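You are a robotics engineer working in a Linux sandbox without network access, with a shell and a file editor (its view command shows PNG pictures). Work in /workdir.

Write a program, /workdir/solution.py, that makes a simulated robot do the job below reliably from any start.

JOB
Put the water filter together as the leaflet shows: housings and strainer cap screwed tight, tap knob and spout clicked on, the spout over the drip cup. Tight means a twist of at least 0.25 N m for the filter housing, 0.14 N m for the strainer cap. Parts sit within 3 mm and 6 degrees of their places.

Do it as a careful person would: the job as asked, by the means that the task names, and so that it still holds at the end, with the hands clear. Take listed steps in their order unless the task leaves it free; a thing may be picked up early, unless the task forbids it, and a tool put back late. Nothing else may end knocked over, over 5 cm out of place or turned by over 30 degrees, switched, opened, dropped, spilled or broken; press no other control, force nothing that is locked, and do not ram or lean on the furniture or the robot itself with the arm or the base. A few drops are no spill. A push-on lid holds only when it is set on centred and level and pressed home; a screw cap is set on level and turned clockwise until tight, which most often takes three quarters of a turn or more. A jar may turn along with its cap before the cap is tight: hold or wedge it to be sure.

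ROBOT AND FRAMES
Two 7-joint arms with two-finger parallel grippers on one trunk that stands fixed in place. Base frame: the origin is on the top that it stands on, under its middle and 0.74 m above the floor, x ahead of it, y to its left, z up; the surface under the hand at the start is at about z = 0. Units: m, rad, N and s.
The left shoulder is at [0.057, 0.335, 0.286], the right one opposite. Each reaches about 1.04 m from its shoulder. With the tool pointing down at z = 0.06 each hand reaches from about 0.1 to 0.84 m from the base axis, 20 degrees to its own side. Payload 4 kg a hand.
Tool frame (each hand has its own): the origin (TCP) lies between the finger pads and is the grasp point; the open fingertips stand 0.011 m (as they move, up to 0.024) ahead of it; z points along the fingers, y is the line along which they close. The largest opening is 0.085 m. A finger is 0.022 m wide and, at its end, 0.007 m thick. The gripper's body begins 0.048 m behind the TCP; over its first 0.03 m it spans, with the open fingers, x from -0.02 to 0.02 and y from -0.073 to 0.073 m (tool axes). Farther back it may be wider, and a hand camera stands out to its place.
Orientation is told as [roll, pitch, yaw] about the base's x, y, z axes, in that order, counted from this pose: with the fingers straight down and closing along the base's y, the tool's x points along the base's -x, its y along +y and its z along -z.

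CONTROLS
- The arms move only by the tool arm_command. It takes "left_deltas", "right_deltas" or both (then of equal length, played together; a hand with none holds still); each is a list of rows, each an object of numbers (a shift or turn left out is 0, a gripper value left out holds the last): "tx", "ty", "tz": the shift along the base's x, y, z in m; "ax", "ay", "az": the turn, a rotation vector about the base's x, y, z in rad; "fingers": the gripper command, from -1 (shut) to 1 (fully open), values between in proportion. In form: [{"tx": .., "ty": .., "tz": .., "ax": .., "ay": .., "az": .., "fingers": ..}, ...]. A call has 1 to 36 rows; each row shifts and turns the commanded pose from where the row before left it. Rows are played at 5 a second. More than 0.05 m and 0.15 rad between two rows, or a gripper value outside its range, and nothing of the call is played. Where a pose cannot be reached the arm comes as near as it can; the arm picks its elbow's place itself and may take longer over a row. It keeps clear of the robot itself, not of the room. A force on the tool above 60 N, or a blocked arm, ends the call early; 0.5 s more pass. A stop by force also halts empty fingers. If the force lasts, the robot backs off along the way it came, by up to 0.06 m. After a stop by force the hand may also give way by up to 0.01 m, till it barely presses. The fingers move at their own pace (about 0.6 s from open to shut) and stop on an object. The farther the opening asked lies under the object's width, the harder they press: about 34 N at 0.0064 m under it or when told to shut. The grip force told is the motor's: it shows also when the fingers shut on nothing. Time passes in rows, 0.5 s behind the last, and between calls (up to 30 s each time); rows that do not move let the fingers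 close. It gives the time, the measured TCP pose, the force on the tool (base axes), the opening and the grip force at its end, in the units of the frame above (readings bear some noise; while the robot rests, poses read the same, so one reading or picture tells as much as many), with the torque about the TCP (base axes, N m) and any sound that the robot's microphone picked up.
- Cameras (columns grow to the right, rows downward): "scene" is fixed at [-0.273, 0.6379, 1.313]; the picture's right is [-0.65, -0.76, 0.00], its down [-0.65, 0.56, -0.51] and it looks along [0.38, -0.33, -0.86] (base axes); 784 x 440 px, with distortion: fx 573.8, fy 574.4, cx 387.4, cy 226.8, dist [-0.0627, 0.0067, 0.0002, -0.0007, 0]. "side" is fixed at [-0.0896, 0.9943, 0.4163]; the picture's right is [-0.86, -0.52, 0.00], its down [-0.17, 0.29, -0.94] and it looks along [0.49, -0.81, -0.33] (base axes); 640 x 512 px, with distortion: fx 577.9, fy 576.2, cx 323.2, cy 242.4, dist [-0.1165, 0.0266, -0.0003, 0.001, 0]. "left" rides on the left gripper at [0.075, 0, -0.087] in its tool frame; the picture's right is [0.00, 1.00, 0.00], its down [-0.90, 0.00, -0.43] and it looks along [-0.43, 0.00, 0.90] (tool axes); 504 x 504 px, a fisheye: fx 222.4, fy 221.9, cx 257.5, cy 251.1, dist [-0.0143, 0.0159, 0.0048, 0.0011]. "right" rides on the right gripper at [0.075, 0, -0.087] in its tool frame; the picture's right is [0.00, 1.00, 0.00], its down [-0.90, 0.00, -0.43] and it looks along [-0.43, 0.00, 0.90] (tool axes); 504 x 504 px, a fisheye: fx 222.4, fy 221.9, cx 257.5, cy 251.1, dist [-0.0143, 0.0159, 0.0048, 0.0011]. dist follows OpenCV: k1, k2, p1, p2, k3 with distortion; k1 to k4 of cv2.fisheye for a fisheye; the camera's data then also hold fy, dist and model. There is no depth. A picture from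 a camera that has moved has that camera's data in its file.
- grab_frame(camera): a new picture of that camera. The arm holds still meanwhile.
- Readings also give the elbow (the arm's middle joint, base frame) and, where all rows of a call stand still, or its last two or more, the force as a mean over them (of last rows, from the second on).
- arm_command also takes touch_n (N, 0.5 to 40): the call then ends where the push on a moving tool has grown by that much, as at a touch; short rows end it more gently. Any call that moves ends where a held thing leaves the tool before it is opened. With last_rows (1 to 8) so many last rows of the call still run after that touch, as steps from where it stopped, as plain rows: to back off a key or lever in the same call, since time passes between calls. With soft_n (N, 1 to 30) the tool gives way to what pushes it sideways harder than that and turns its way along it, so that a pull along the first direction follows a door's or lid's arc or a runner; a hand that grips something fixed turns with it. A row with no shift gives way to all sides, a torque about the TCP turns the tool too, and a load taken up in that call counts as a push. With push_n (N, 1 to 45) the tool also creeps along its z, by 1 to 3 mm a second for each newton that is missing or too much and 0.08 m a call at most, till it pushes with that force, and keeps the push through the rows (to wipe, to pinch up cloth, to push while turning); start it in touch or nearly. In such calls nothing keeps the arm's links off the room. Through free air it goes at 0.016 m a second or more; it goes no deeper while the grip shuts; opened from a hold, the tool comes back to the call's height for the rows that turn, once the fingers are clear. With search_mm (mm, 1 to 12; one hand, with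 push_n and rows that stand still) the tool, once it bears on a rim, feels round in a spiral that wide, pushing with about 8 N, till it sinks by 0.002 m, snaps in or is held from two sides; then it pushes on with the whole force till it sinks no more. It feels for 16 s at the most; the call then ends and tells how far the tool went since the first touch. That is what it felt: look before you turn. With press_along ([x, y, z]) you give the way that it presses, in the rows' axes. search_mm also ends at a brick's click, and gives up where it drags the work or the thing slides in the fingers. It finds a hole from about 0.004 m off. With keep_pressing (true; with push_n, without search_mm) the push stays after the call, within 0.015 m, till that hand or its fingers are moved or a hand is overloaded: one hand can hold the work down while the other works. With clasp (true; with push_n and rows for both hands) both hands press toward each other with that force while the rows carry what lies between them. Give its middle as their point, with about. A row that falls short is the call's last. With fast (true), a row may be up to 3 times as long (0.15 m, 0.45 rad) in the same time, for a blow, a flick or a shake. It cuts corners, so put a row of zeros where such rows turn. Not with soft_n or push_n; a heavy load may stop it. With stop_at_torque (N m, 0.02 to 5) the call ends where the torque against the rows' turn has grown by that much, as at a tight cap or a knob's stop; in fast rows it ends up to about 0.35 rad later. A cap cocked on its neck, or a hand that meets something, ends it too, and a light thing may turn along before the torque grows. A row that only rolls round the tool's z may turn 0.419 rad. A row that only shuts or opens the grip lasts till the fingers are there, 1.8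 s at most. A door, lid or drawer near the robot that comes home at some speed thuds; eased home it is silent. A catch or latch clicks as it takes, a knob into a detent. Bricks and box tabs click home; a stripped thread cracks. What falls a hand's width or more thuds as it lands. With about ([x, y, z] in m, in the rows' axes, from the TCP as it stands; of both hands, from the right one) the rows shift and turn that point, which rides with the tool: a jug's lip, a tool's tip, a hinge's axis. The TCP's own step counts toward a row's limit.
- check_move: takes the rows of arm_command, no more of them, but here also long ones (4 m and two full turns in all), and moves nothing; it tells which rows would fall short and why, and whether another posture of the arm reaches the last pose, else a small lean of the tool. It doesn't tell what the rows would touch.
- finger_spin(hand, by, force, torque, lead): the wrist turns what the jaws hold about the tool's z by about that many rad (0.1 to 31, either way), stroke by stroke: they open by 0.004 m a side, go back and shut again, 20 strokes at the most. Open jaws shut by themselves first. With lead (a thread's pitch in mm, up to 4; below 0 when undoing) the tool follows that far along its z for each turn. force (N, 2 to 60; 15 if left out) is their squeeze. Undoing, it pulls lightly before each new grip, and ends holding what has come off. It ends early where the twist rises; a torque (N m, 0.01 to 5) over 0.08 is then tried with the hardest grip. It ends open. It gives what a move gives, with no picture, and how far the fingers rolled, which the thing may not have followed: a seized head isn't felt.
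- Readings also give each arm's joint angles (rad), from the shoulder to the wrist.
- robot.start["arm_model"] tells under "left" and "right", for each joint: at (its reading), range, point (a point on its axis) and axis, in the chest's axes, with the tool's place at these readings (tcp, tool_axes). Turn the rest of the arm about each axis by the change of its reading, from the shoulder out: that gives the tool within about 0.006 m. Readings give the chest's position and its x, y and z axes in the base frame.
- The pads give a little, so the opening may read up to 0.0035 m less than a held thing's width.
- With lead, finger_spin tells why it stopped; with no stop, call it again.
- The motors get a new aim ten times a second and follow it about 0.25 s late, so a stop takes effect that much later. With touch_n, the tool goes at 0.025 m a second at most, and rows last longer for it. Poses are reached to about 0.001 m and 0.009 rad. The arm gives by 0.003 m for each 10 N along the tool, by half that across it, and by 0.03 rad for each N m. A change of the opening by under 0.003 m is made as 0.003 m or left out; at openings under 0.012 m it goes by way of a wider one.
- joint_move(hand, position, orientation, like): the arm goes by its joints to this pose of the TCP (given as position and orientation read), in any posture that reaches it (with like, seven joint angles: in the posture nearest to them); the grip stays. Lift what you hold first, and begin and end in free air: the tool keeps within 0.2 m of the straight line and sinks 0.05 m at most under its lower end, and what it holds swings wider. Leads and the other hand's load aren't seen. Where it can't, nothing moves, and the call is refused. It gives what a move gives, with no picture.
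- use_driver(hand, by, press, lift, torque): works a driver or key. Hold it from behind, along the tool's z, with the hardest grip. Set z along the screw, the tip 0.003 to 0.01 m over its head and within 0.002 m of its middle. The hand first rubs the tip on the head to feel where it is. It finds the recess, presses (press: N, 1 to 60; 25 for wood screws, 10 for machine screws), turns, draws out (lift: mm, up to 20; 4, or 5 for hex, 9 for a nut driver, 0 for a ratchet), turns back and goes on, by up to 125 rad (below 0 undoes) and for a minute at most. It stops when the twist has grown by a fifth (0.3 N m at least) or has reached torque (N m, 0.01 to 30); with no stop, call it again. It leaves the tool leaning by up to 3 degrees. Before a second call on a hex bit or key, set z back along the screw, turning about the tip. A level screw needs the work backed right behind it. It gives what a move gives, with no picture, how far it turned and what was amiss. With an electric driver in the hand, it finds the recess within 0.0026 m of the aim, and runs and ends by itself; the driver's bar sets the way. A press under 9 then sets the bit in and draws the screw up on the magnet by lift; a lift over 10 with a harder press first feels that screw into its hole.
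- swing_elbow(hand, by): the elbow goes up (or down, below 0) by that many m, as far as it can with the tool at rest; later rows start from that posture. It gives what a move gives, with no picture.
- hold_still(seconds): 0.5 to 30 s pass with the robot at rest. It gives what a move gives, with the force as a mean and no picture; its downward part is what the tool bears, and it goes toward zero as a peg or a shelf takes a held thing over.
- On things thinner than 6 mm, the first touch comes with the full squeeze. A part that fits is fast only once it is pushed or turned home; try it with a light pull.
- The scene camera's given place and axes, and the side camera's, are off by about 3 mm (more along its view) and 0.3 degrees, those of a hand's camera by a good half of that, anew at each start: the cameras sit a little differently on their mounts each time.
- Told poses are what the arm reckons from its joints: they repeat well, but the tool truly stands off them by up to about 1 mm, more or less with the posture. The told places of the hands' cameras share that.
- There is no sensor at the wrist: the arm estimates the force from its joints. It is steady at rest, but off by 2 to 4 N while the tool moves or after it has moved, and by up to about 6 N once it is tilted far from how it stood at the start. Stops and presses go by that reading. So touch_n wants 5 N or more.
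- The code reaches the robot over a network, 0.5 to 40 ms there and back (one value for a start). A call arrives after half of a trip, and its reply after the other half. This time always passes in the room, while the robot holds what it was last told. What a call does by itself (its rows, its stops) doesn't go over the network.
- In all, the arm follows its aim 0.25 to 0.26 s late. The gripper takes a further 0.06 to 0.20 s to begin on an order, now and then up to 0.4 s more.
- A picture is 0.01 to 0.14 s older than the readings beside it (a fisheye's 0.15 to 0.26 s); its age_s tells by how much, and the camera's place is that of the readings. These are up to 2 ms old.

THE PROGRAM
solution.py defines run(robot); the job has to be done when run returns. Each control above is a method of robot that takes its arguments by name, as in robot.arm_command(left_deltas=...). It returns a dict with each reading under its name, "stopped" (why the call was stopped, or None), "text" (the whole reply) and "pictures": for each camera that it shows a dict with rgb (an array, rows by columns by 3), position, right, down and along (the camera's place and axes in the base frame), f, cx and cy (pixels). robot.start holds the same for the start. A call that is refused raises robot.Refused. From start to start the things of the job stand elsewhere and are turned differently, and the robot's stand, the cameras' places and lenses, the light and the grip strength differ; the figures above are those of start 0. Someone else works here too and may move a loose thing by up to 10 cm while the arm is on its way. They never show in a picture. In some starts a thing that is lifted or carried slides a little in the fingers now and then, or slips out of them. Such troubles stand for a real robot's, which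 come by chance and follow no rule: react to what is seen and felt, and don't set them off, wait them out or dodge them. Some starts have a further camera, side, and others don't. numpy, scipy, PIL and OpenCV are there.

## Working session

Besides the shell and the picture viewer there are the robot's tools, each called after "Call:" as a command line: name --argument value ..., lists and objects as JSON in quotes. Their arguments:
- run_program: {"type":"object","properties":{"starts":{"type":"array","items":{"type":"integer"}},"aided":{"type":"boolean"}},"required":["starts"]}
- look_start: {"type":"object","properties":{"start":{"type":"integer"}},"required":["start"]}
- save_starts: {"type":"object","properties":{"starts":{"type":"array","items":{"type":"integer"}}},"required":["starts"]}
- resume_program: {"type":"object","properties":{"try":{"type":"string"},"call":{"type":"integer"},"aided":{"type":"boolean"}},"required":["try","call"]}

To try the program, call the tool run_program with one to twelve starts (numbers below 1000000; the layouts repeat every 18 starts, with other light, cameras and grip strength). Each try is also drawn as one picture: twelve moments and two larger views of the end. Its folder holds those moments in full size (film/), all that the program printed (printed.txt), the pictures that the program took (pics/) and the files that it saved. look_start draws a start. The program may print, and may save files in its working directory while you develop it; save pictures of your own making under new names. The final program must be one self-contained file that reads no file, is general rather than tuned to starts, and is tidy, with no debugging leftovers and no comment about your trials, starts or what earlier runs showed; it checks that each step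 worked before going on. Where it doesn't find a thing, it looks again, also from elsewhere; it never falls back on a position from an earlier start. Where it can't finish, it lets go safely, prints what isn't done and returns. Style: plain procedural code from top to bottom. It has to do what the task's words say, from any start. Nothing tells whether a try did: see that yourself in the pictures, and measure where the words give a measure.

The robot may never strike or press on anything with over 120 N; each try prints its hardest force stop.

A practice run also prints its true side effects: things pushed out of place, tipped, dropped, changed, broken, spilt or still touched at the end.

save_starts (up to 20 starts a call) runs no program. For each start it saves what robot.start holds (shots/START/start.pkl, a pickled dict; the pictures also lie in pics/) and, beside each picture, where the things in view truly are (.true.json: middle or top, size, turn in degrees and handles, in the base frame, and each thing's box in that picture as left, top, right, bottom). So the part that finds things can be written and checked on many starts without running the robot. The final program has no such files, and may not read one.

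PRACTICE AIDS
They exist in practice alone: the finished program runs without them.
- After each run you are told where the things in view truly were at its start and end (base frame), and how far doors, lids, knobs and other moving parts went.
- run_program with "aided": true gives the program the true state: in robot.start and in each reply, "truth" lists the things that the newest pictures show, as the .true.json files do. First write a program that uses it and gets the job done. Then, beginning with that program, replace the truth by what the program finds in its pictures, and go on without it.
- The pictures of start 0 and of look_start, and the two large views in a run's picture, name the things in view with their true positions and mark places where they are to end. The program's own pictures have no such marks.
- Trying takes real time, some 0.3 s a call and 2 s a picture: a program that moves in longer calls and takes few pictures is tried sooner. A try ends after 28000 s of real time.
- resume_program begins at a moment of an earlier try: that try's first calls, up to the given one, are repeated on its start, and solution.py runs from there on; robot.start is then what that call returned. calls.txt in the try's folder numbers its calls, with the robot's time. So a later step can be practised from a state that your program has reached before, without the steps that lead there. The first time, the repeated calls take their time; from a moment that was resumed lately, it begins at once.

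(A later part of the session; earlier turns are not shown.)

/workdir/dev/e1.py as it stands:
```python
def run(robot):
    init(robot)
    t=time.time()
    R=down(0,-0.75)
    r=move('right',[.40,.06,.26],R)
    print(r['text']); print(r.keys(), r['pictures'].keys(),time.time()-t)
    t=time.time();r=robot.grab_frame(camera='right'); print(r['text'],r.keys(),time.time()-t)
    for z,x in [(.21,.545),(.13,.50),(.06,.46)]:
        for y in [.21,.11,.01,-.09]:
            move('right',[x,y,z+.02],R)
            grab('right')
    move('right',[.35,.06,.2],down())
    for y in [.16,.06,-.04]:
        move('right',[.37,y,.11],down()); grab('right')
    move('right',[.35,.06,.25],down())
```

```bash
cd /workdir; cat src/j_job.py; cat dev/z_debug.py; cat dev/build.sh dev/ed.py
```

```text
# ---------------------------------------------------------------- handling parts

def holds(hand, thing):
    return width(hand) > thing['across'] - .004


def rise(hand):
    line(hand, raised(tool(hand), max(0, HIGH + .024 - tool(hand)[2, 3])))


def withdraw(hand):
    """Draws the open hand back along its fingers and up."""
    T = tool(hand)
    feel(hand, backed(T, .02), force=12)
    line(hand, backed(T, NEAR))
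    line(hand, over(T))


def sink(hand, height):
    """Lowers the tool gently until it bears, at most to this height."""
    feel(hand, raised(tool(hand), height - tool(hand)[2, 3]), .002, 6, .006)


def press(hand, force, **options):
    """Presses straight down, and tells whether a click was heard."""
    play(hand, [{}] * 6, push_n=force, press_along=[0, 0, -1], **options)
    return any(sound in str(W['now'].get('heard')) for sound in ('snap', 'click'))


def approach(thing, hand, T, opening=None):
    """Brings the fingers to a part, looking at it on the way; False if that has to be planned anew."""
    calibrate_hand(hand)
    grip, start = np.linalg.inv(thing['pose']) @ T, thing['pose']
    if not travel(hand, over(T)):
        W['failed'].append((hand, T))
        return False
    W['hand'] = hand
    play(hand, fingers(opening or KINDS[thing['kind']]['opening']))
    for back in (NEAR, 0)[int(apart(over(T), backed(T, NEAR)) < .04):]:
        gone = follow_parts(look(hand), thing)
        T = thing['pose'] @ grip
        changed = thing['pose'][:3, 2] @ start[:3, 2] < .99 or apart(thing['pose'], start) > .015
        if gone or changed or rate(hand, thing, T, .04, opening, .1) == np.inf:
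            rise(hand)
            if gone:
                W['gone'].append(gone)
                find_again(gone)
            elif not changed:
                W['failed'].append((hand, T))
            return False
        if back == 0:
            line(hand, backed(T, NEAR), .005)
        if feel(hand, backed(T, back)) > .0025:
            W['failed'].append((hand, T))
            withdraw(hand)
            return False
    return True


def nudge(thing):
    """Pushes or rolls a part out of a tight spot with the shut fingertips; False if there is no way to."""
    plan = plan_nudge(thing)
    if plan is None:
        return False
    hand, T, stroke, rolling = plan
    if approach(thing, hand, T, .001):
        if rolling:
            sink(hand, tool(hand)[2, 3] - .012)
            play(hand, rows_of(stroke, 0 * Z, .003), push_n=5, press_along=[0, 0, -1])
            # The fingertips leave slowly and square to its surface, or they would set it rolling back.
            line(hand, shifted(tool(hand), .004 * (Z + unit(stroke))), .0005)
        else:
            feel(hand, shifted(tool(hand), stroke), .004, 10)
            line(hand, shifted(tool(hand), -.005 * unit(stroke)))
        feel(hand, raised(tool(hand), .02), force=12)
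        withdraw(hand)
        find_again(thing)
    return True


def pick(thing, hand, T, across):
    """Grips a part and lifts it to the height of travel."""
    nominal = np.linalg.inv(T) @ thing['pose']
    if not approach(thing, hand, T):
        return False
    thing['across'], thing['taken from'], T = across, thing['pose'], tool(hand)
    play(hand, fingers(across - .01))
    if holds(hand, thing) and width(hand) < across + .004:
        thing['held'] = thing['gripped'] = np.linalg.inv(T) @ thing['pose']
        thing['held'][1, 3] = nominal[1, 3]
        if feel(hand, raised(T, .025), force=12) < .003 or not holds(hand, thing):
            line(hand, raised(T, lift_of(thing['kind'], thing['pose'])), .02)
            thing.pop('askew', None)
            return True
        line(hand, T, .005)
        del thing['held']
        if thing['kind'] in CLICKS and any(stands_at(thing, seat) for kind, _, seat in STEPS if kind == thing['kind']):
            thing['fast'] = True
    W['failed'].append((hand, T))
    play(hand, fingers(KINDS[thing['kind']]['opening']))
    withdraw(hand)
    if doubts(thing):
        W['gone'].append(thing)
        find_again(thing)
    return False


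def aim(thing, goal, near):
    """The tool's pose that brings the held part to the goal, turned as little as may be from the pose near."""
    options = goal @ turns_of(thing['kind'], 180) @ np.linalg.inv(thing['held'])
    return options[(options[:, :3, :3] * near[:3, :3]).sum((1, 2)).argmax()]


def line_up(thing, hand, goal, seat):
    """Carries the held part to just over its goal, or its seat if it has one, and gives the tool's pose for it there, or None."""
    for attempt in range(3):
        goal = goal if seat is None else on_base(seat)
        (cost,), (T,) = rate_site(hand, thing, goal, np.linalg.inv(thing['held'])[None], .3)
        lift = lift_of(thing['kind'], goal)
        if cost == np.inf or not holds(hand, thing):
            return None
        if not travel(hand, raised(T, lift)):
            W['failed'].append((hand, T))
            continue
        for height, lower in ((lift, .028), (.028, .012)):
            view = look(hand)
            if not holds(hand, thing):
                return None
            if height == lift:
                follow_load(thing, hand, view)
            if seat is not None and not follow_base(view, goal[:3, 3], .25 if attempt else .42):
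                line(hand, raised(T, lift))
                find_base_again(hand)
                break
            goal = goal if seat is None else on_base(seat)
            before, T = T, aim(thing, goal, T)
            if apart(T, before) > .004 and rate(hand, thing, T, lift, margin=.1) == np.inf:
                line(hand, raised(before, lift))
                break
            line(hand, raised(T, height), .005)
            if lower < .02:
                return T
            if feel(hand, raised(T, lower)) > .003:
                line(hand, raised(T, lift))
                break
    return None


def set_down(hand, T, beyond, short, search):
    """Lowers the held part from just over T until it bears, feeling for its hole if told to and if it stays too high."""
    height = T[2, 3]
    if feel(hand, raised(T, .006), .004) < .002:
        feel(hand, raised(T, -beyond), .002, 6, beyond + .002)
    if search and tool(hand)[2, 3] > height + short:
        press(hand, 9, search_mm=5)
        sink(hand, height - beyond)
    return tool(hand)[2, 3] < height + short


def click_home(hand):
    """Presses the held part on, and tells whether it clicked or at least withstands a light pull."""
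    return any(press(hand, force) for force in (24, 32)) or feel(hand, raised(tool(hand), .008), .001, 8) > .004


def put(thing, hand, goal, seat=None):
    """Sets the held part down, on its way or on its seat, and lets go; False if it is still held or was lost."""
    kind, drop, clicks = thing['kind'], 0, seat is not None and thing['kind'] in CLICKS
    if seat is not None:
        drop = LET_GO.get(kind, 0)
    elif kind == 'spout' and goal[2, 2] > .99 and covers(W['base'], goal[:3, 3]):
        seat, drop = pose((*SPOUT_SOCKET, .0375), on_base(np.eye(4))[:3, :3].T @ goal[:3, :3]), .003
    for _ in range(3):
        T = line_up(thing, hand, goal, None if seat is None else raised(seat, drop))
        if T is None:
            break
        beyond = .016 if seat is None else .012 if kind == 'ring' else 0 if drop else .004
        short = .016 if seat is None else SHORT.get(kind, .008)
        down = set_down(hand, T, beyond, short, seat is not None and kind != 'ring')
        if down and holds(hand, thing) and (not clicks or click_home(hand)):
            thing['pose'] = goal if seat is None else on_base(seat)
            if clicks:
                thing['fast'] = True
            del thing['held']
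            play(hand, fingers(KINDS[kind]['opening']))
            withdraw(hand)
            return True
        feel(hand, raised(tool(hand), .03), force=15)
        line(hand, raised(T, lift_of(kind, goal)))
    return False


def put_aside(thing, hand):
    """Gets rid of a part that could not be fitted in the grip that it has; if it fell, everything is sought anew."""
    spots = [spot for lying in (False, True) for spot in free_spots(thing, lying, 3)] if holds(hand, thing) else []
    if any(holds(hand, thing) and put(thing, hand, spot) for spot in spots + [thing['taken from']]):
        return
    let_go(hand)
    survey(look_around(hand, tool(hand)[:3, 3]))


def let_go(hand):
    """Lowers what the hand still holds until it rests on something, and leaves it there."""
    thing = load()
    if thing and holds(hand, thing):
        feel(hand, raised(tool(hand), .02 - tool(hand)[2, 3]), force=6)
        play(hand, fingers(KINDS[thing['kind']]['opening']))
        withdraw(hand)
    forget([thing])
    rise(hand)


def fetch(kind, seat):
    """Brings a part of this kind to its seat or one stage nearer to it; False if no way to is seen."""
    parts = [thing for thing in loose_parts() if thing['kind'] == kind]
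    plans = [(thing, plan_move(thing, on_base(seat))) for thing in parts]
    plans = [(plan[0], thing, *plan[1:]) for thing, plan in plans if plan]
    if not plans:
        return any(nudge(thing) for thing in parts)
    _, thing, hand, T, across, spot = min(plans, key=lambda plan: plan[0])
    where = (on_base(seat), seat) if spot is None else (spot,)
    if pick(thing, hand, T, across) and not put(thing, hand, *where):
        put_aside(thing, hand)
    return True


# ---------------------------------------------------------------- making parts fast

def come_over(thing, grip, opening, strokes):
    """Brings an open hand over a part on the base, and gives the hand, its pose at the part and its stroke, or None."""
    for attempt in range(3):
        plan = plan_twist(thing, grip, opening, strokes)
        if plan is None:
            break
        hand, T, stroke = plan
        calibrate_hand(hand)
        if not travel(hand, over(T)):
            W['failed'].append((hand, T))
            continue
        W['hand'] = hand
        play(hand, fingers(opening))
        view = look(hand)
        if not follow_base(view, thing['pose'][:3, 3], .25 if attempt else .42):
            find_base_again(hand)
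            continue
        seen = dict(thing)
        if thing['kind'] in THREADS and fit(seen, [view], (.002, .002, .0005, .003, .003, .003), screens(thing)) < .3:
            break
        T[:2, 3] = seen['pose'][:2, 3]
        line(hand, over(T), .005)
        return hand, T, stroke
    return None


def press_ring(ring):
    """Pushes a ring down around its socket, with a fingertip on either side and again across; whether it lies flat."""
    plan = come_over(ring, backed(pose(.0025 * Z, DOWN), tip(.049)), .049, [90])
    if plan is None:
        return False
    hand, start, stroke = plan
    short = []
    for T in (start, pose(start[:3, 3], spin(Z, -stroke) @ start[:3, :3])):
        line(hand, raised(T, .03))
        short.append(feel(hand, T, .003, 10))
        line(hand, raised(T, .03))
    rise(hand)
    return max(short) < .003


def height_of_top(hand, about):
    """Feels with the shut fingertips how high the top of the part under the hand is."""
    play(hand, fingers(0))
    ahead = -(finger_balls(0)[:, :3] @ tool(hand)[2, :3]).min()
    feel(hand, pose((*about[:2], about[2] + .01 + ahead), tool(hand)[:3, :3]))
    sink(hand, about[2] - .004 + ahead)
    height = tool(hand)[2, 3] - ahead
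    withdraw(hand)
    return height


def screw(thing):
    """Turns a housing or the cap clockwise, stroke by stroke, and tells whether it is tight."""
    spec, (pitch, tight), turns = KINDS[thing['kind']], THREADS[thing['kind']], thing.get('turns', 0)
    across, home = 2 * spec['radius'], raised(thing['seat'], -pitch * (TURNS - turns))
    grip = backed(pose((spec['half'] - .018 - pitch * (TURNS - turns)) * Z, DOWN), tip(across))
    plan = come_over(thing, grip, spec['opening'], (160, 125, 90, 60, 40))
    if plan is None:
        return False
    hand, T, stroke = plan
    going, stops, told = feel(hand, raised(T, pitch * (TURNS - turns))) < .003, 0, tool(hand)
    while going and stops < 2 and turns < TURNS + 1.5:
        start = raised(T, pitch * max(0, TURNS - turns))
        line(hand, start, told=told)
        play(hand, fingers(across - .008))
        before, going = tool(hand), abs(width(hand) - across) < .004
        if going:
            sinking = -pitch * np.clip(TURNS - turns, 0, stroke / 2 / np.pi) * Z
            free = play(hand, rows_of(sinking, -stroke * Z, .01), stop_at_torque=tight)
            told = pose(start[:3, 3] + sinking, spin(Z, -stroke) @ start[:3, :3]) if free else tool(hand)
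            gained = -turn_between(before[:3, :3], tool(hand)[:3, :3])[2]
            turns, stops = turns + gained / 2 / np.pi, 0 if free else 1 if gained > .6 else stops + 1
            if gained > 1:
                # The part has swung the hand about the thread's true axis: the next stroke is centred on that.
                R = spin(Z, -gained)[:2, :2]
                T[:2, 3] = np.linalg.solve(np.eye(2) - R, tool(hand)[:2, 3] - R @ before[:2, 3])
        play(hand, fingers(spec['opening']))
    withdraw(hand)
    done = stops >= 2 and abs(turns - TURNS) < .5
    if going and not done:
        # The turns do not add up, so the part's height has to tell how far down its thread it is.
        top = on_base(home)[:3, 3] + spec['half'] * Z
        left = np.clip((height_of_top(hand, top) - top[2]) / pitch, 0, TURNS)
        done, turns = left < 1, TURNS - left
    thing['turns'] = TURNS if done else min(turns, TURNS)
    thing['seat'] = raised(home, pitch * (TURNS - thing['turns']))
    return done


def finish(thing, step):
    """Presses or screws down a part that stands on its seat, and counts the step as done once it is seen to be."""
    kind, _, seat = STEPS[step]
    thing.setdefault('seat', seat)
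    move_base(W['base']['pose'])
    if kind in THREADS and screw(thing):
        for part in W['things']:
            if 'seat' in part and np.allclose(part['seat'][:2, 3], seat[:2, 3]):
                part['fast'] = True
    done = 'fast' in thing or (press_ring(thing) if kind == 'ring' else kind not in THREADS)
    move_base(W['base']['pose'])
    view = look(W['hand'])
    if not follow_base(view, thing['pose'][:3, 3], .33):
        find_base_again(W['hand'])
    if 'fast' not in thing and not sits(thing, [view]):
        find_again(thing)
    elif done:
        thing['step'] = step


# ---------------------------------------------------------------- the job

def steps_left():
    return sorted(set(range(len(STEPS))) - {thing.get('step') for thing in W['things']})


def advance(step):
    """Does the next thing that a step of the leaflet needs; False if nothing could be tried."""
    kind, _, seat = STEPS[step]
    for thing in things_of(kind):
        upright = thing['pose'][2, 2] > 0 or 'either_way' in KINDS[kind]
        if stands_at(thing, seat) and upright and (kind not in CLICKS or 'fast' in thing):
            finish(thing, step)
            return True
    return fetch(kind, seat)


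def assemble():
    """Works through the leaflet, always at the first step that is not done, and looks the filter over at the end."""
    effort, step = np.zeros(len(STEPS)), None
    while steps_left() and effort.max() < 20:
        if step != steps_left()[0]:
            step, W['failed'] = steps_left()[0], []
        effort[step] += 1
        if not advance(step):
            effort[step] += 5
            W['gone'] += [dict(thing) for thing in loose_parts() if thing['kind'] == STEPS[step][0]]
            survey()
        if not steps_left():
            check_seats(look_around(W['hand'], on_base(pose((*CUP_RING, 0)))[:3, 3]))


def run(robot):
    W.clear()
    W.update(robot=robot, now=robot.start, things=[], gone=[], failed=[], hand='left', calibrated=set(),
             mount={hand: np.eye(4) for hand in HANDS}, table=np.array([(-.1, -.6), (.66, .42)]))
    load_arms(robot.start)
    try:
        for hand in HANDS:
            play(hand, fingers(0) + rows_of(max(0, .33 - tool(hand)[2, 3]) * Z, 0 * Z, .03))
        survey()
        if 'base' in W:
            assemble()
    except robot.Refused as refusal:
        print('The robot refused a move:', refusal)
        let_go(W['hand'])
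    for hand in HANDS:
        park(hand)
    left = [STEPS[step][1] for step in steps_left()]
    print('Not fitted: ' + ', '.join(left) if left else 'The water filter is put together.')


# ================================================================ development only
import os, pickle, re, resource, time, traceback
np.set_printoptions(precision=1, suppress=True, linewidth=200)
_START = int(re.search(r'start(\d+)', os.getcwd()).group(1)) if 'start' in os.getcwd() else -1
_LOG = open('log.txt', 'w')
_D = dict(depth=0, truth=[], n=0, looks=[])
_NAME = {'sealing ring': 'ring', 'filter housing': 'housing', 'mesh strainer': 'strainer', 'strainer cap': 'cap', 'tap knob': 'knob',
         'drip cup': 'cup', 'water filter base': 'base', 'water filter leaflet': 'leaflet'}


def _log(*a):
    _LOG.write('%6.1f %s%s\n' % (W['now']['time'], ' ' * _D['depth'], ' '.join(str(x) for x in a)))
    _LOG.flush()


def _centre(thing):
    T = thing['pose']
    if thing['kind'] == 'base':
        return carry(T, [(0, 0, .029)])[0]
    if thing['kind'] == 'spout':
        return carry(T, [(-.037, 0, .068)])[0]
    return T[:3, 3]


def _err(thing):
    c = _centre(thing)
    same = [t for t in _D['truth'] if _NAME.get(t['name'], t['name']) == thing['kind']]
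    tilt = np.degrees(np.arccos(np.clip(abs(thing['pose'][2, 2]), 0, 1)))
    if not same:
        return '%s@%s tilt %.0f' % (thing['kind'][:4], c * 1000, tilt)
    t = min(same, key=lambda t: np.linalg.norm(c - t['centre']))
    s = '%s@%s err %s tilt %.1f/%s' % (thing['kind'][:4], np.round(c * 1000), (c - t['centre']) * 1000, tilt, t['tilt'])
    if thing['kind'] == 'base':
        s += ' yaw %.1f/%s' % (np.degrees(np.arctan2(thing['pose'][1, 0], thing['pose'][0, 0])), t['yaw'])
    return s


def _short(x):
    if isinstance(x, dict) and 'kind' in x:
        return x['kind'][:4]
    if isinstance(x, dict):
        return 'view'
    if isinstance(x, np.ndarray) and x.shape == (4, 4):
        return '<%s %.0fdeg>' % (np.round(x[:3, 3] * 1000, 1), np.degrees(np.arccos(min(1, abs(x[2, 2])))))
    if isinstance(x, (tuple, list)):
        return '(' + ','.join(_short(y) for y in x[:6]) + ')'
    if isinstance(x, (float, np.floating)):
        return '%.4g' % x
    return str(x)


def _wrap(name, after=None, enter=True):
    inner = globals()[name]

    def outer(*a, **k):
        if enter:
            _log('>' + name, *[_short(x) for x in a])
        _D['depth'] += 1
        t0 = time.process_time()
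        try:
            r = inner(*a, **k)
        finally:
            _D['depth'] -= 1
        if name == 'find_parts' and not a[2]:
            return r
        _log('<' + name, _short(r), after(r, *a) if after else '', '[cpu %.1f]' % (time.process_time() - t0) if time.process_time() - t0 > 1 else '')
        return r
    globals()[name] = outer


_call = call


def call(control, **arguments):
    _D['n'] += 1
    if W['now']['time'] > _ONLY.get('limit', 2000):
        raise TimeoutError('sim time limit')
    try:
        r = _call(control, **arguments)
    except Exception as e:
        _log('#%d' % _D['n'], control, 'REFUSED', e)
        raise
    hand = arguments.get('hand') or ('left' if 'left_deltas' in arguments else 'right')
    now = W['now']
    if control != 'hold_still':
        rows = arguments.get(hand + '_deltas', [])
        extra = {k: v for k, v in arguments.items() if k not in ('hand', 'position', 'orientation', 'like', hand + '_deltas')}
        tot = np.array([sum(row.get(k, 0) for row in rows) for k in ('tx', 'ty', 'tz', 'ax', 'ay', 'az')]) * (1000, 1000, 1000, 57.3, 57.3, 57.3)
        _log('#%d' % _D['n'], control[:5], hand[0], '%dx%s' % (len(rows), tot) if rows else '', extra or '', '->', np.array(now[hand + '_position']) * 1000,
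             'F', np.array(now[hand + '_ft_force']), 'Tz %.2f' % now[hand + '_torque'][2], 'w %.1f' % (1000 * width(hand)),
             'STOP: ' + str(now['stopped']) if now['stopped'] else '', 'HEARD ' + str(now['heard']) if 'heard' in now else '')
    return r


def look(hand):
    call('hold_still', seconds=.5)
    reply = W['robot'].grab_frame(camera=hand)
    _D['n'] += 1
    _D['truth'] = reply.get('truth', [])
    picture = reply['pictures'][hand]
    view = make_view(picture, hand, W['now'])
    view['n'] = len(_D['looks'])
    _log('#%d' % _D['n'], 'LOOK', view['n'], hand[0])
    _D['looks'].append(0)
    state = {k: v for k, v in W.items() if k not in ('robot', 'now')}
    os.makedirs('looks', exist_ok=True)
    pickle.dump((dict(picture, rgb=cv2.imencode('.png', picture['rgb'], [cv2.IMWRITE_PNG_COMPRESSION, 1])[1]), hand,
                 {k: v for k, v in W['now'].items() if k not in ('truth', 'pictures', 'text')}, state, _D['truth']),
                open('looks/%03d.pkl' % view['n'], 'wb'))
    return view


_fit = fit


def fit(*a, **k):
    _D['match'] = _fit(*a, **k)
    return _D['match']


def _things(r, *a):
    return '\n' + '\n'.join('          %s m%.2f' % (_err(t), t.get('match', 0)) for t in W['things'] if t['kind'] not in ('rails', 'ghost')) + '\n table %s' % (W['table'].ravel() * 1000)


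_wrap('survey', _things)
_wrap('follow_base', lambda r, *a: _err(W['base']) + ' m%.2f' % _D['match'], False)
_wrap('follow_parts', lambda r, view, t: _err(t) + ' m%.2f' % t.get('match', 0), False)
_wrap('follow_load', lambda r, t, *a: _err(t) + ' m%.2f' % _D['match'], False)
_wrap('sits', lambda r, t, *a: _err(t) + ' m%.2f' % _D['match'], False)
_wrap('calibrate_hand', lambda r, h: '%s %s %s' % (h in W['calibrated'], W['mount'][h][:3, 3] * 1000, turn_between(np.eye(3), W['mount'][h][:3, :3]) * 1000))
_wrap('plan_move', None, False)
_wrap('route', None, False)
_wrap('plan_nudge', None, False)
_wrap('find_parts', lambda r, *a: ' | '.join(_err(t) + ' m%.2f' % t.get('match', 0) for t in r), False)
_wrap('screw', lambda r, t: 'turns %s' % t.get('turns'))
for _name in ('advance', 'finish', 'nudge', 'pick', 'put', 'put_aside', 'set_down', 'find_again', 'find_base_again', 'press_ring', 'check_seats', 'height_of_top', 'click_home', 'let_go'):
    _wrap(_name)

_RNG = np.random.default_rng(_START + _ONLY.get('seed', 0))
_D['drops'], _D['when'] = {}, None


def _drop(moment):
    thing = load()
    if thing and _D['when'] == moment:
        _D['when'] = None
        _log('FORCED DROP', moment, thing['kind'])
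        play(W['hand'], fingers(KINDS[thing['kind']]['opening'] + .01))
        play(W['hand'], [{}] * 2 + fingers(0))


_pick, _swing, _look = pick, swing, look


def pick(thing, *a):
    r = _pick(thing, *a)
    kind = thing['kind']
    if r and _D['drops'].get(kind, 0) < _ONLY.get('drop', {}).get(kind, 0) and not _D.get('owed') == kind:
        _D['drops'][kind] = _D['drops'].get(kind, 0) + 1
        _D['when'] = _RNG.choice(['lift', 'swing', 'look'])
        _drop('lift')
    return r


def swing(hand, goal):
    if load() and _D['when'] == 'swing' and hand == W['hand']:
        _swing(hand, joints(hand) + _RNG.uniform(.3, .8) * (goal - joints(hand)))
        _drop('swing')
        return False
    return _swing(hand, goal)


def look(hand):
    _drop('look')
    return _look(hand)


if _ONLY.get('ghost'):
    KINDS['ghost'] = dict(solids=[*[post(*s, DECK, .147, .027) for s in SOCKETS], post(*NECK, DECK, .073, .018), post(*TAP, DECK, .061, .016),
                                  post(*CUP_RING, DECK, .06, .024)])
    _assemble = assemble

    def assemble():
        W['things'].append(dict(kind='ghost', seat=np.eye(4), fast=True, pose=W['base']['pose'], step=-1))
        _assemble()


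_run = run


def run(robot):
    if _START in _ONLY or 'steps' in _ONLY:
        _left = steps_left
        globals()['steps_left'] = lambda: [step for step in _left() if step in _ONLY.get(_START, _ONLY.get('steps'))]
    try:
        _run(robot)
    except TimeoutError:
        print('debug time limit')
    except Exception:
        _log(traceback.format_exc())
        print(traceback.format_exc()[-600:])
    print('sim %.0f s, cpu %.0f s, %d MB, %d calls' % (W['now']['time'], time.process_time(), resource.getrusage(resource.RUSAGE_SELF).ru_maxrss / 1024, _D['n']))
#!/bin/bash
# build.sh            -> clean solution.py ;  build.sh '{start:[steps]}' -> with the debug tail
cd /workdir
python - "$@" <<'PY'
import glob,sys
s='\n\n\n'.join(open(f).read().strip('\n') for f in sorted(glob.glob('src/[a-y]_*.py')))+'\n'
if len(sys.argv)>1: s+='\n_ONLY = '+sys.argv[1]+'\n'+open('dev/z_debug.py').read()
open('solution.py','w').write(s); compile(s,'solution.py','exec'); print(s.count('\n'),'lines')
PY
def sub(p,a,b,n=1):
    s=open('/workdir/src/'+p).read(); assert s.count(a)>=1,(p,a); assert n==0 or s.count(a)==n,(p,a,s.count(a)); open('/workdir/src/'+p,'w').write(s.replace(a,b))
def redef(p,name,text):
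    import re
    s=open('/workdir/src/'+p).read(); a=s.index('def %s('%name); m=re.search(r'\n\n\n(?=\S)',s[a:]); b=a+m.start() if m else len(s.rstrip())
    open('/workdir/src/'+p,'w').write(s[:a]+text.strip('\n')+s[b:])
```

```bash
cd /workdir; sed -i -E "s/^(sub|redef)\('([a-z_]+)'/\1('\2.py'/" /tmp/e1.py; python /tmp/e1.py && dev/build.sh; diff -r src /tmp/src_024 | head -150; cat dev/t57.py; cat dev/off.py
```

```text
1808 lines
diff -r src/b_things.py /tmp/src_024/b_things.py
79,80d78
< # A finger that went under the spout's neck would hook it on the way up.
< ARCH = box((-.04, 0, .068), (.047, .008, .068))
diff -r src/c_vision.py /tmp/src_024/c_vision.py
264c264
<     best[gap(places + stances[0][:3, 3] + .003 * Z, taken, .006) < .005] = -9
---
>     best[gap(places + stances[0][:3, 3], taken, .006) < .005] = -9
diff -r src/d_find.py /tmp/src_024/d_find.py
111,112d110
<     if thing['kind'] == 'spout' and thing['pose'][2, 2] > .9:
<         return
117c115
<     differs = thing['kind'] == 'spout' or tilt > .09 or abs(middle(free) - middle(thing))[2] > .004
---
>     differs = thing['kind'] == 'spout' or tilt > .09 or middle(free)[2] > middle(thing)[2] + .004
170d167
<         poses = [T for T in poses if kind != 'ring' or T[2, 3] < floor + .006 or any(covers(t, T[:3, 3]) for t in things_of('tray'))]
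diff -r src/e_move.py /tmp/src_024/e_move.py
79,81c79
<     things = [thing for thing in W['things'] if thing is not without]
<     arches = [(thing['pose'] @ ARCH[0], ARCH[1]) for thing in things if thing['kind'] == 'spout' and thing['pose'][2, 2] > .9]
<     return (TRUNK + solids_of(things) + arches + walls()
---
>     return (TRUNK + solids_of([thing for thing in W['things'] if thing is not without]) + walls()
diff -r src/h_look.py /tmp/src_024/h_look.py
64,65d63
<     if 'fast' in thing and thing['kind'] not in CLICKS:
<         return True
78,79c76,77
<     """Forgets the parts that are no longer on their seats."""
<     forget([thing for thing in W['things'] if 'seat' in thing and not sits(thing, views)])
---
>     """Forgets the parts that only rested on their seats and are no longer there."""
>     forget([thing for thing in W['things'] if 'seat' in thing and 'fast' not in thing and not sits(thing, views)])
diff -r src/j_job.py /tmp/src_024/j_job.py
102c102
<     if 'fast' not in thing:
---
>     if doubts(thing):
131c131
<             if seat is not None and not follow_base(view, goal[:3, 3], .42 if height == lift and not attempt else .25):
---
>             if seat is not None and not follow_base(view, goal[:3, 3], .25 if attempt else .42):
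162,165c162
<     if any(press(hand, force) for force in (24, 32)):
<         return True
<     play(hand, [{}] * 4)
<     return feel(hand, raised(tool(hand), .008), .001, 8) > .004
---
>     return any(press(hand, force) for force in (24, 32)) or feel(hand, raised(tool(hand), .008), .001, 8) > .004
335c332
<     if (kind == 'ring' and not done) or not sits(thing, [view]):
---
>     if 'fast' not in thing and not sits(thing, [view]):
# sits() on the clicked parts: at the finish look and in the last three views
__name__='x'; exec(open('/workdir/dev/off.py').read())
import re
_fit=fit
def fit(*a,**k):
    global M; M=_fit(*a,**k); return M
for run in sorted(glob.glob('/workdir/runs/02[34]_start*')):
    run=run.split('/')[-1]; L=open('/workdir/runs/%s/log.txt'%run).read(); s=run
    for kind in ('knob','spout'):
        m=re.search(r'>finish %s.*?LOOK (\d+)'%kind[:4],L,re.S)
        if not m: continue
        v=load_look(run,int(m.group(1))); t=things_of(kind)[0]; follow_base(v,t['pose'][:3,3],.33); M=-1; r=sits(t,[v]); s+=' | %s %s %.2f'%(kind,r,M)
        n=n_looks(run); V=[load_look(run,i) for i in (n-3,n-2,n-1)]
        if things_of(kind): M=-1; r=sits(things_of(kind)[0],V); s+=' end %s %.2f'%(r,M)
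    print(s)
import sys,pickle,time; sys.path.insert(0,'/workdir/dev')
from sv import survey as load_survey, truth, save, grid
import glob
for f in sorted(glob.glob('/workdir/src/[a-y]_*.py')): exec(compile(open(f).read(),f,'exec'))
NAME={'sealing ring':'ring','filter housing':'housing','mesh strainer':'strainer','strainer cap':'cap','tap knob':'knob','drip cup':'cup','water filter base':'base','water filter leaflet':'leaflet','cartridge tray':'tray','spout tray':'tray'}
def true_pose(t):
    kind=NAME.get(t['name'],t['name']); c=np.array(t['centre']); y=np.radians(t['yaw'])
    if kind=='base': T=pose((*c[:2],0),spin(Z,y))
    elif kind=='tray': T=pose((*c[:2],0),spin(Z,y+np.pi/2))
    elif kind=='leaflet': T=pose((*c[:2],0),spin(Z,y+np.pi/2))@pose((-.0965,0,0))
    elif kind=='spout': T=pose((*c[:2],.004),spin(Z,y+np.pi/2))@pose((.040,0,0),spin(Y,-.035))
    elif t['tilt']>60: T=pose(c,spin(Z,y)@spin(Y,np.pi/2))
    else: T=pose(c)
    return dict(kind=kind,pose=T)
def setup(k):
    W.clear(); load_arms(pickle.load(open('/workdir/shots/%d/start.pkl'%k,'rb'))); W['mount']={h:np.eye(4) for h in HANDS}
def views_of(k):
    return [make_view(p,HANDS[i//6],r) for i,(p,r,_) in enumerate(load_survey(k))]
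def rgb_of(v,dim=True):
    im=v['image'][...,:3].astype(float); m=1-v['image'][...,3:]/255
    if dim: im=im*(1-.5*m)+m*np.array([60,0,60])
    return np.clip(im,0,255).astype(np.uint8)
def overlay(v,things,zoom=2,at=None,size=60,others=(),dim=True):
    im=rgb_of(v,dim); o=np.zeros(2)
    if at is not None:
        c=project(v,np.array(at,float)); o=np.round(c)-size; im=cv2.warpAffine(im,np.array([[1,0,-o[0]],[0,1,-o[1]]],float),(2*size,2*size))
    im=cv2.resize(im,None,fx=zoom,fy=zoom,interpolation=cv2.INTER_CUBIC)
    for t in things:
        P,out,px,off,cl=edges(t,v,2,others)
        for uv,c in zip((project(v,P)-o+.5)*zoom-.5,cl):
            cv2.circle(im,(int(uv[0]*16),int(uv[1]*16)),16,(255,255,0) if c>.4 else (255,0,255),-1,16,4)
    return im

def load_look(run,n,restore=True):
    pic,hand,rd,state,tr=pickle.load(open('/workdir/runs/%s/looks/%03d.pkl'%(run,n),'rb'))
    pic['rgb']=cv2.imdecode(pic['rgb'],1)
    if restore: W.clear(); W.update(state); W['now']=rd
    v=make_view(pic,hand,rd); v['truth']=tr; v['now']=rd; v['state']=state; return v
def n_looks(run): return len(glob.glob('/workdir/runs/%s/looks/*.pkl'%run))
```

```bash
cd /workdir; cat dev/t55.py; echo ------; cat dev/t56.py; echo -----; python dev/t55.py 2>&1 | tail -70
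```

```text
# ring releases: offset at the low look, and whether / on which side it hung
__name__='x'; exec(open('/workdir/dev/off.py').read())
import re
np.set_printoptions(precision=1,suppress=True,linewidth=200)
for run in sorted(glob.glob('/workdir/runs/02[34]_start*'))+sorted(glob.glob('/workdir/runs/02[5-9]_start*')):
    run=run.split('/')[-1]; L=open('/workdir/runs/%s/log.txt'%run).read()
    for m in re.finditer(r'>put ring (\w+) <.*?> <.*?>\n(.*?)<put (True|False)(.*?)LOOK (\d+)',L,re.S):
        if m.group(3)=='False': continue
        n0=int(re.findall(r'LOOK (\d+)',m.group(2))[-1]); n1=int(m.group(5))
        v1=load_look(run,n1); v0=load_look(run,n0); h=load(); hand=m.group(1); T=tool(hand)
        B=true_pose([t for t in v0['truth'] if t['name']=='water filter base'][0])['pose']
        P=T@h['held']; S=min(carry(B,[(*s,0) for s in SOCKETS]),key=lambda s:np.linalg.norm(s[:2]-P[:2,3]))
        t0=min([t for t in v0['truth'] if t['name']=='sealing ring'],key=lambda t:np.linalg.norm(t['centre']-P[:3,3]))
        t1=min([t for t in v1['truth'] if t['name']=='sealing ring'],key=lambda t:np.linalg.norm(t['centre'][:2]-S[:2]))
        tipp=backed(T,-tip(.007))[:3,3]; near=unit((tipp-P[:3,3])*(1,1,0)); side=np.cross(Z,near)
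        sd=re.search(r'>set_down \w+ <\[(.*?)\] (\d+)deg',m.group(2)); last=re.findall(r'-> \[(.*?)\] F',m.group(2)[:m.group(2).index('<set_down')])[-1]
        end=np.array(last.split(),float)/1000; c=np.array(t0['centre'])+end-T[:3,3]; off=(c-S)*1000
        s='%s %s tooltilt %2s off near %.1f side %.1f z %.1f tilt0 %s -> tilt %s'%(run,hand[0],sd.group(2),off@near,off@side,off[2],t0['tilt'],t1['tilt'])
        if t1['tilt']>5:
            W.update(v1['state']); best=None
            for a in circle(8):
                th=dict(kind='ring',pose=pose(t1['centre'],turn(.38*(spin(Z,a)@X)))); mm=fit(th,[v1],(.002,.002,.001,.1,.1,.1),[],(5,4,3,2))
                if best is None or mm>best[0]: best=(mm,th['pose'])
            n=best[1][:3,2]*np.sign(best[1][2,2]); hi=-unit(n*(1,1,0)); s+=' high side at %.0f deg from the grip (m%.2f)'%(np.degrees(np.arctan2(hi@side,hi@near)),best[0])
        print(s)
------
# ring releases: where the sideways error comes from
__name__='x'; exec(open('/workdir/dev/off.py').read())
import re
np.set_printoptions(precision=2,suppress=True,linewidth=200)
R=[]
for run in sorted(glob.glob('/workdir/runs/02[34]_start*')):
    run=run.split('/')[-1]; L=open('/workdir/runs/%s/log.txt'%run).read()
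    for m in re.finditer(r'>put ring (\w+) <.*?> <.*?>\n(.*?)<put (True|False)(.*?)LOOK (\d+)',L,re.S):
        if m.group(3)=='False': continue
        n0=int(re.findall(r'LOOK (\d+)',m.group(2))[-1]); n1=int(m.group(5))
        v1=load_look(run,n1); v0=load_look(run,n0); h=load(); hand=m.group(1); T=tool(hand)
        P=T@h['held']; S0=min(carry(W['base']['pose'],[(*s,0) for s in SOCKETS]),key=lambda s:np.linalg.norm(s[:2]-P[:2,3]))
        follow_base(v0,S0+.04*Z,.2); Sb=min(carry(W['base']['pose'],[(*s,.054) for s in SOCKETS]),key=lambda s:np.linalg.norm(s[:2]-P[:2,3]))
        t0=min([t for t in v0['truth'] if t['name']=='sealing ring'],key=lambda t:np.linalg.norm(t['centre']-P[:3,3]))
        t1=min([t for t in v1['truth'] if t['name']=='sealing ring'],key=lambda t:np.linalg.norm(t['centre'][:2]-Sb[:2]))
        tipp=backed(T,-tip(.007))[:3,3]; near=unit((tipp-P[:3,3])*(1,1,0)); side=np.cross(Z,near); A=np.array([near,side])
        last=re.findall(r'-> \[(.*?)\] F',m.group(2)[:m.group(2).index('<set_down')])[-1]; end=np.array(last.split(),float)/1000
        sd=np.array(re.search(r'>set_down \w+ <\[(.*?)\] (\d+)deg',m.group(2)).group(1).split(),float)/1000
        seen=dict(h,pose=P); fit(seen,[v0],(.003,.003,.001,.05,.05,.05),screens(h),(5,3,2,2))
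        B=true_pose([t for t in v0['truth'] if t['name']=='water filter base'][0])['pose']; S=min(carry(B,[(*s,0) for s in SOCKETS]),key=lambda s:np.linalg.norm(s[:2]-P[:2,3]))
        R.append(np.r_[A@(t0['centre']-P[:3,3]),A@(Sb-S),A@(end-sd),A@(seen['pose'][:3,3]-P[:3,3]),np.linalg.inv(T)[0]@P[:,3]]*1000); R[-1]=np.r_[R[-1],t1['tilt']>5]
R=np.array(R); np.save('/tmp/R.npy',R)
print('cols: true-believed ring (2), believed-true socket (2), tracking (2), refit-believed (2), held x'); print('mean',R.mean(0)); print('std',R.std(0))
print(R[R[:,-1]>0])
for nm,e in (('now',R[:,0:2]+R[:,2:4]+R[:,4:6]),('refit',R[:,0:2]+R[:,2:4]+R[:,4:6]-R[:,6:8]),('notrack',R[:,0:2]+R[:,2:4]),('both',R[:,0:2]+R[:,2:4]-R[:,6:8])): print(nm,e.mean(0),e.std(0))
-----
023_start20 l tooltilt 10 off near 0.5 side -0.7 z 56.1 tilt0 1 -> tilt 0
023_start21 r tooltilt  4 off near -0.3 side 1.3 z 56.5 tilt0 2 -> tilt 19 high side at 18 deg from the grip (m0.82)
023_start21 r tooltilt 23 off near 1.0 side -1.6 z 55.7 tilt0 1 -> tilt 21 high side at 109 deg from the grip (m0.82)
023_start21 r tooltilt  4 off near -1.4 side 0.2 z 56.6 tilt0 1 -> tilt 0
023_start21 l tooltilt  7 off near 0.7 side -1.3 z 57.0 tilt0 1 -> tilt 0
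023_start24 l tooltilt 14 off near 0.7 side -2.3 z 56.5 tilt0 1 -> tilt 21 high side at 84 deg from the grip (m0.84)
023_start24 r tooltilt 22 off near 0.5 side 0.2 z 55.7 tilt0 2 -> tilt 0
023_start24 r tooltilt 12 off near 0.3 side 0.3 z 56.1 tilt0 2 -> tilt 0
023_start24 r tooltilt  7 off near 0.2 side 0.1 z 56.1 tilt0 2 -> tilt 0
023_start25 r tooltilt  3 off near 1.5 side -0.3 z 55.6 tilt0 1 -> tilt 0
023_start25 l tooltilt  3 off near 0.3 side 0.3 z 57.4 tilt0 1 -> tilt 0
023_start25 r tooltilt  6 off near -0.4 side 0.6 z 55.0 tilt0 1 -> tilt 0
023_start26 r tooltilt  4 off near -0.2 side 0.1 z 56.6 tilt0 2 -> tilt 0
023_start26 r tooltilt  4 off near 0.9 side -0.3 z 55.3 tilt0 1 -> tilt 0
023_start26 l tooltilt  2 off near 0.0 side -0.7 z 56.2 tilt0 1 -> tilt 0
023_start28 r tooltilt  2 off near 0.1 side -0.3 z 56.9 tilt0 1 -> tilt 0
023_start28 r tooltilt 10 off near -0.6 side 0.1 z 54.1 tilt0 1 -> tilt 0
023_start28 r tooltilt  6 off near -1.1 side 1.3 z 57.5 tilt0 3 -> tilt 0
023_start29 r tooltilt  1 off near -0.3 side 1.9 z 56.6 tilt0 2 -> tilt 0
023_start29 r tooltilt  4 off near 0.4 side 0.2 z 56.7 tilt0 1 -> tilt 0
023_start29 l tooltilt  8 off near 0.6 side -1.3 z 57.1 tilt0 2 -> tilt 0
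023_start31 r tooltilt  6 off near 0.1 side 0.8 z 56.7 tilt0 1 -> tilt 0
023_start31 r tooltilt 10 off near 0.7 side -1.2 z 57.0 tilt0 2 -> tilt 0
023_start31 r tooltilt 16 off near 0.6 side -0.2 z 54.1 tilt0 1 -> tilt 0
023_start32 l tooltilt 15 off near -0.0 side 0.8 z 57.0 tilt0 2 -> tilt 0
023_start32 r tooltilt 12 off near -0.0 side -0.5 z 55.1 tilt0 2 -> tilt 0
023_start32 r tooltilt  7 off near 0.4 side 1.1 z 55.4 tilt0 2 -> tilt 0
023_start34 r tooltilt  6 off near -0.1 side 0.8 z 56.1 tilt0 1 -> tilt 0
023_start34 r tooltilt 10 off near 0.1 side 0.8 z 55.9 tilt0 1 -> tilt 0
023_start34 l tooltilt 13 off near 0.4 side 0.3 z 57.0 tilt0 1 -> tilt 0
023_start35 l tooltilt  4 off near 1.1 side -1.7 z 58.8 tilt0 2 -> tilt 0
023_start35 l tooltilt  9 off near 0.5 side -1.2 z 55.8 tilt0 1 -> tilt 0
023_start35 r tooltilt  9 off near 0.1 side -1.4 z 58.3 tilt0 2 -> tilt 0
024_start19 r tooltilt  2 off near -0.1 side 1.9 z 57.5 tilt0 1 -> tilt 23 high side at -79 deg from the grip (m0.84)
024_start19 l tooltilt  5 off near 1.5 side 0.3 z 56.1 tilt0 1 -> tilt 18 high side at 151 deg from the grip (m0.84)
024_start19 r tooltilt 11 off near 1.0 side -1.8 z 56.2 tilt0 2 -> tilt 19 high side at 68 deg from the grip (m0.86)
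024_start22 r tooltilt 11 off near -0.7 side -1.9 z 56.2 tilt0 1 -> tilt 16 high side at 98 deg from the grip (m0.81)
024_start22 r tooltilt 13 off near 1.2 side 0.2 z 56.3 tilt0 0 -> tilt 0
024_start22 r tooltilt  2 off near 1.1 side 1.3 z 60.2 tilt0 2 -> tilt 27 high side at -124 deg from the grip (m0.60)
024_start22 l tooltilt 25 off near 1.8 side 2.3 z 56.6 tilt0 1 -> tilt 23 high side at -125 deg from the grip (m0.63)
024_start23 r tooltilt  5 off near -0.3 side -0.4 z 56.6 tilt0 1 -> tilt 0
024_start23 r tooltilt  9 off near 1.3 side 1.2 z 59.8 tilt0 3 -> tilt 25 high side at -129 deg from the grip (m0.73)
024_start23 l tooltilt 13 off near 1.4 side -1.7 z 58.2 tilt0 3 -> tilt 23 high side at 87 deg from the grip (m0.86)
024_start26 r tooltilt  4 off near -0.7 side 0.2 z 55.4 tilt0 1 -> tilt 0
024_start26 r tooltilt  3 off near 0.9 side -0.4 z 56.4 tilt0 2 -> tilt 0
024_start26 l tooltilt  5 off near 0.8 side -0.2 z 55.3 tilt0 1 -> tilt 0
024_start27 r tooltilt  5 off near -0.3 side -0.6 z 56.6 tilt0 2 -> tilt 0
024_start27 l tooltilt 11 off near 1.3 side 1.4 z 58.4 tilt0 2 -> tilt 0
024_start27 l tooltilt  7 off near 0.4 side -0.6 z 57.3 tilt0 2 -> tilt 18 high side at 167 deg from the grip (m0.78)
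024_start27 l tooltilt 25 off near 1.1 side 0.3 z 55.9 tilt0 2 -> tilt 17 high side at -132 deg from the grip (m0.60)
024_start27 r tooltilt 22 off near -0.5 side -0.8 z 55.8 tilt0 1 -> tilt 0
024_start30 r tooltilt  3 off near -0.2 side 0.4 z 56.1 tilt0 2 -> tilt 0
024_start30 r tooltilt  6 off near 0.3 side 0.6 z 57.2 tilt0 1 -> tilt 0
024_start30 r tooltilt 10 off near 1.1 side 0.6 z 56.0 tilt0 2 -> tilt 0
024_start31 r tooltilt  9 off near 2.0 side 0.5 z 57.7 tilt0 2 -> tilt 0
024_start31 r tooltilt  8 off near 0.8 side 1.3 z 56.8 tilt0 2 -> tilt 0
024_start31 r tooltilt 12 off near -0.2 side -0.6 z 57.3 tilt0 1 -> tilt 0
024_start32 l tooltilt 11 off near -0.2 side 0.8 z 56.1 tilt0 2 -> tilt 0
024_start32 r tooltilt  9 off near -0.3 side -0.2 z 55.9 tilt0 1 -> tilt 0
024_start32 r tooltilt 13 off near 1.4 side 0.1 z 58.4 tilt0 2 -> tilt 0
024_start33 r tooltilt  5 off near -1.9 side 0.4 z 56.4 tilt0 2 -> tilt 0
024_start33 r tooltilt 22 off near 3.7 side 3.2 z 58.7 tilt0 2 -> tilt 28 high side at -132 deg from the grip (m0.77)
024_start33 l tooltilt 14 off near 1.2 side 1.8 z 56.3 tilt0 2 -> tilt 0
024_start35 l tooltilt  6 off near 1.7 side -2.1 z 59.2 tilt0 3 -> tilt 26 high side at 149 deg from the grip (m0.84)
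024_start35 l tooltilt 12 off near 0.3 side -1.3 z 56.0 tilt0 1 -> tilt 0
024_start35 r tooltilt 12 off near -0.4 side -1.4 z 58.9 tilt0 10 -> tilt 0
024_start38 r tooltilt  5 off near 0.4 side 0.5 z 55.9 tilt0 1 -> tilt 0
024_start52 r tooltilt  3 off near 0.0 side 0.9 z 56.0 tilt0 2 -> tilt 0
024_start52 r tooltilt  6 off near 0.9 side 1.7 z 56.7 tilt0 2 -> tilt 19 high side at -90 deg from the grip (m0.77)
024_start52 l tooltilt 12 off near 1.2 side -0.3 z 56.3 tilt0 1 -> tilt 0
```

```bash
cd /workdir; python dev/t56.py 2>&1 | tail -30; grep -n "press_ring" runs/024_start*/log.txt | grep "<press" | awk -F: '{print $1}' | uniq -c; grep -h "<press_ring" runs/024_start*/log.txt | awk '{print $3}' | sort | uniq -c
```

```text
cols: true-believed ring (2), believed-true socket (2), tracking (2), refit-believed (2), held x
mean [ 0.56  0.22 -0.06 -0.04 -0.07 -0.05  0.21  0.02 -0.53  0.23]
std [0.76 1.03 0.72 0.96 0.38 0.42 0.32 0.29 0.78 0.42]
[[ 0.68 -0.13  0.06  1.83 -0.06  0.22  0.31  0.57 -0.59  1.  ]
 [ 0.23 -0.16  0.22  1.39 -0.69  0.17  0.08  0.29  0.37  1.  ]
 [ 1.39 -0.53 -0.4  -0.45  0.06 -0.6   0.53 -0.1  -0.09  1.  ]
 [-0.61 -0.63  0.8  -1.16  0.55 -0.44  0.04 -0.52 -0.6   1.  ]
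 [ 0.2   0.19 -0.22  0.97 -0.23  0.59  0.4   0.61 -0.51  1.  ]
 [ 1.06 -0.55 -0.11  0.3   0.36  0.61  0.26  0.24 -0.69  1.  ]
 [ 1.32 -0.29 -0.56 -1.08  0.3  -0.45 -0.   -0.11 -0.18  1.  ]
 [ 0.19 -0.21 -0.41 -1.35 -0.47 -0.26  0.27 -0.32  0.68  1.  ]
 [ 2.1   0.59 -1.14  0.13 -0.    0.72  0.41  0.14 -0.75  1.  ]
 [ 1.35  0.71  0.28  0.94  0.27  0.5  -0.07  0.36 -0.93  1.  ]
 [ 0.38  0.58  0.55  1.    0.27 -0.42  0.34 -0.15 -1.41  1.  ]
 [ 0.47 -1.23  1.28  0.01 -0.38 -0.34  0.34 -0.35 -1.36  1.  ]
 [ 0.08 -0.93  0.23  1.16  0.06 -0.67  0.32  0.09 -0.78  1.  ]
 [ 0.63  1.68  0.98 -1.6  -0.63  0.    0.87 -0.1  -0.52  1.  ]
 [ 2.07  1.22  1.29  1.72  0.36  0.37  0.59  0.48 -0.38  1.  ]
 [ 1.51 -0.3  -0.45 -0.96  0.69 -0.83 -0.2   0.35 -0.67  1.  ]
 [ 1.06  0.69  0.12  0.79 -0.31  0.04  0.78  0.22 -0.17  1.  ]]
now [0.43 0.13] [0.83 1.09]
refit [0.21 0.11] [0.76 1.01]
notrack [0.5  0.18] [0.75 0.95]
both [0.29 0.16] [0.66 0.86]
      9 runs/024_start19/log.txt
     17 runs/024_start22/log.txt
     20 runs/024_start23/log.txt
      3 runs/024_start26/log.txt
      7 runs/024_start27/log.txt
      3 runs/024_start30/log.txt
      3 runs/024_start31/log.txt
      3 runs/024_start32/log.txt
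      3 runs/024_start33/log.txt
      4 runs/024_start35/log.txt
      1 runs/024_start38/log.txt
      3 runs/024_start52/log.txt
     42 False
     34 True
```

```bash
cd /workdir; cat dev/t37.py | head -60; echo ----; cat dev/t38.py | head -60; echo ---; cat dev/t54.py
```

```text
# all follow_load looks -> /tmp/loads.pkl ; prints those with large prior error
__name__='x'; exec(open('/workdir/dev/off.py').read())
import re
np.set_printoptions(precision=1,suppress=True,linewidth=200)
D=[]
for run in sorted(r.split('/')[-1] for r in glob.glob('/workdir/runs/0[12][1-9]_start*')):
    if not n_looks(run) or run<'019': continue
    L=open('/workdir/runs/%s/log.txt'%run).read()
    for m in re.finditer(r'LOOK (\d+) (.)\n.*<follow_load None (\w+)@.*err (\[.*?\]).* m([\d.]+)',L):
        n=int(m.group(1)); pic,hand,rd,state,tr=pickle.load(open('/workdir/runs/%s/looks/%03d.pkl'%(run,n),'rb'))
        W.clear(); W.update(state); W['now']=rd; h=load(); T0=tool(hand)@h['held']
        c=carry(T0,[(-.037,0,.068)])[0] if h['kind']=='spout' else T0[:3,3]
        same=[t for t in tr if NAME.get(t['name'],t['name'])==h['kind']]
        if not same: continue
        t=min(same,key=lambda t:np.linalg.norm(c-t['centre'])); e=(c-t['centre'])*1000
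        if bottom(h['kind'],T0)<.12 or 'taken from' not in h: continue
        D.append((run,n,h['kind'],t))
        if np.linalg.norm(e)>4 and h['kind']!='spout': print(run[1:3]+run[9:],n,h['kind'][:4],'prior',e,'tilt %.0f/%d'%(np.degrees(np.arccos(min(1,abs(T0[2,2])))),t['tilt']),'after',m.group(4),m.group(5),'tool',tool(hand)[:3,2],'w %.1f'%(1000*width(hand)))
pickle.dump(D,open('/tmp/loads.pkl','wb')); print(len(D))
----
# follow_load benchmark: t38.py KINDS(4 letters, comma) [threshold]
__name__='x'; exec(open('/workdir/dev/off.py').read())
np.set_printoptions(precision=1,suppress=True,linewidth=200)
K=sys.argv[1].split(','); TH=float(sys.argv[2]) if len(sys.argv)>2 else 3
def errs(T,t,kind):
    c=carry(T,[(-.037,0,.068)])[0] if kind=='spout' else T[:3,3]
    tt=min(t['tilt'],180-t['tilt']); tl=np.degrees(np.arccos(min(1,abs(T[2,2]))))
    e=(c-t['centre'])*1000
    return e,tl,tt,np.linalg.norm(e[:2])+.3*abs(e[2])+abs(tl-tt)*KINDS[kind]['half']*17
ims=[]; S=[]; t0=time.process_time()
for run,n,kind,t in pickle.load(open('/tmp/loads.pkl','rb')):
    if kind[:4] not in K or (run=='021_start4' and not 'all' in sys.argv): continue
    v=load_look(run,n); h=load(); h.setdefault('gripped',h['held']); T0=tool(v['hand'])@h['held']; o=screens(h)
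    a=dict(h,pose=T0); m0=match(a,[v],o); follow_load(h,v['hand'],v); m1=match(h,[v],o)
    e0,e1=errs(T0,t,kind),errs(h['pose'],t,kind); S.append((e0[3],e1[3]))
    if e1[3]>TH:
        print(run[1:3]+run[9:],n,kind[:4],'prior',e0[0],'%.0f/%d m%.2f E%.1f'%(e0[1],e0[2],m0,e0[3]),'-> ',e1[0],'%.1f m%.2f E%.1f'%(e1[1],m1,e1[3]))
        im=overlay(v,[h],2,carry(T0,[(0,0,-.0)])[0],95,o,False); cv2.putText(im,'%s %s %.2f E%.1f'%(run[1:3]+run[9:],n,m1,e1[3]),(2,14),0,.5,(255,255,0)); ims.append((e1[3],im))
S=np.array(S); print(len(S),'mean',S.mean(0),'>3',(S>3).sum(0),'>5',(S>5).sum(0),'%.2f s each'%((time.process_time()-t0)/len(S)))
if ims: save('/workdir/dev/a.png',grid([im for _,im in sorted(ims,key=lambda x:-x[0])[:12]],4))
---
# raw + overlay of held looks, big
__name__='x'; exec(open('/workdir/dev/off.py').read())
ims=[]
for a in sys.argv[1:]:
    run,n=a.split(':'); v=load_look(run,int(n)); h=load(); o=screens(h); P0=tool(v['hand'])@h['gripped']; follow_load(h,v['hand'],v)
    c=carry(P0,[(0,0,.07)])[0]
    for x in ([],[h]):
        im=overlay(v,x,3,c,64,o,False); cv2.putText(im,'%s %.2f'%(a[2:],match(h,[v],o)),(2,14),0,.5,(255,255,0)); ims.append(im)
save('/workdir/dev/a.png',grid(ims,4))
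```

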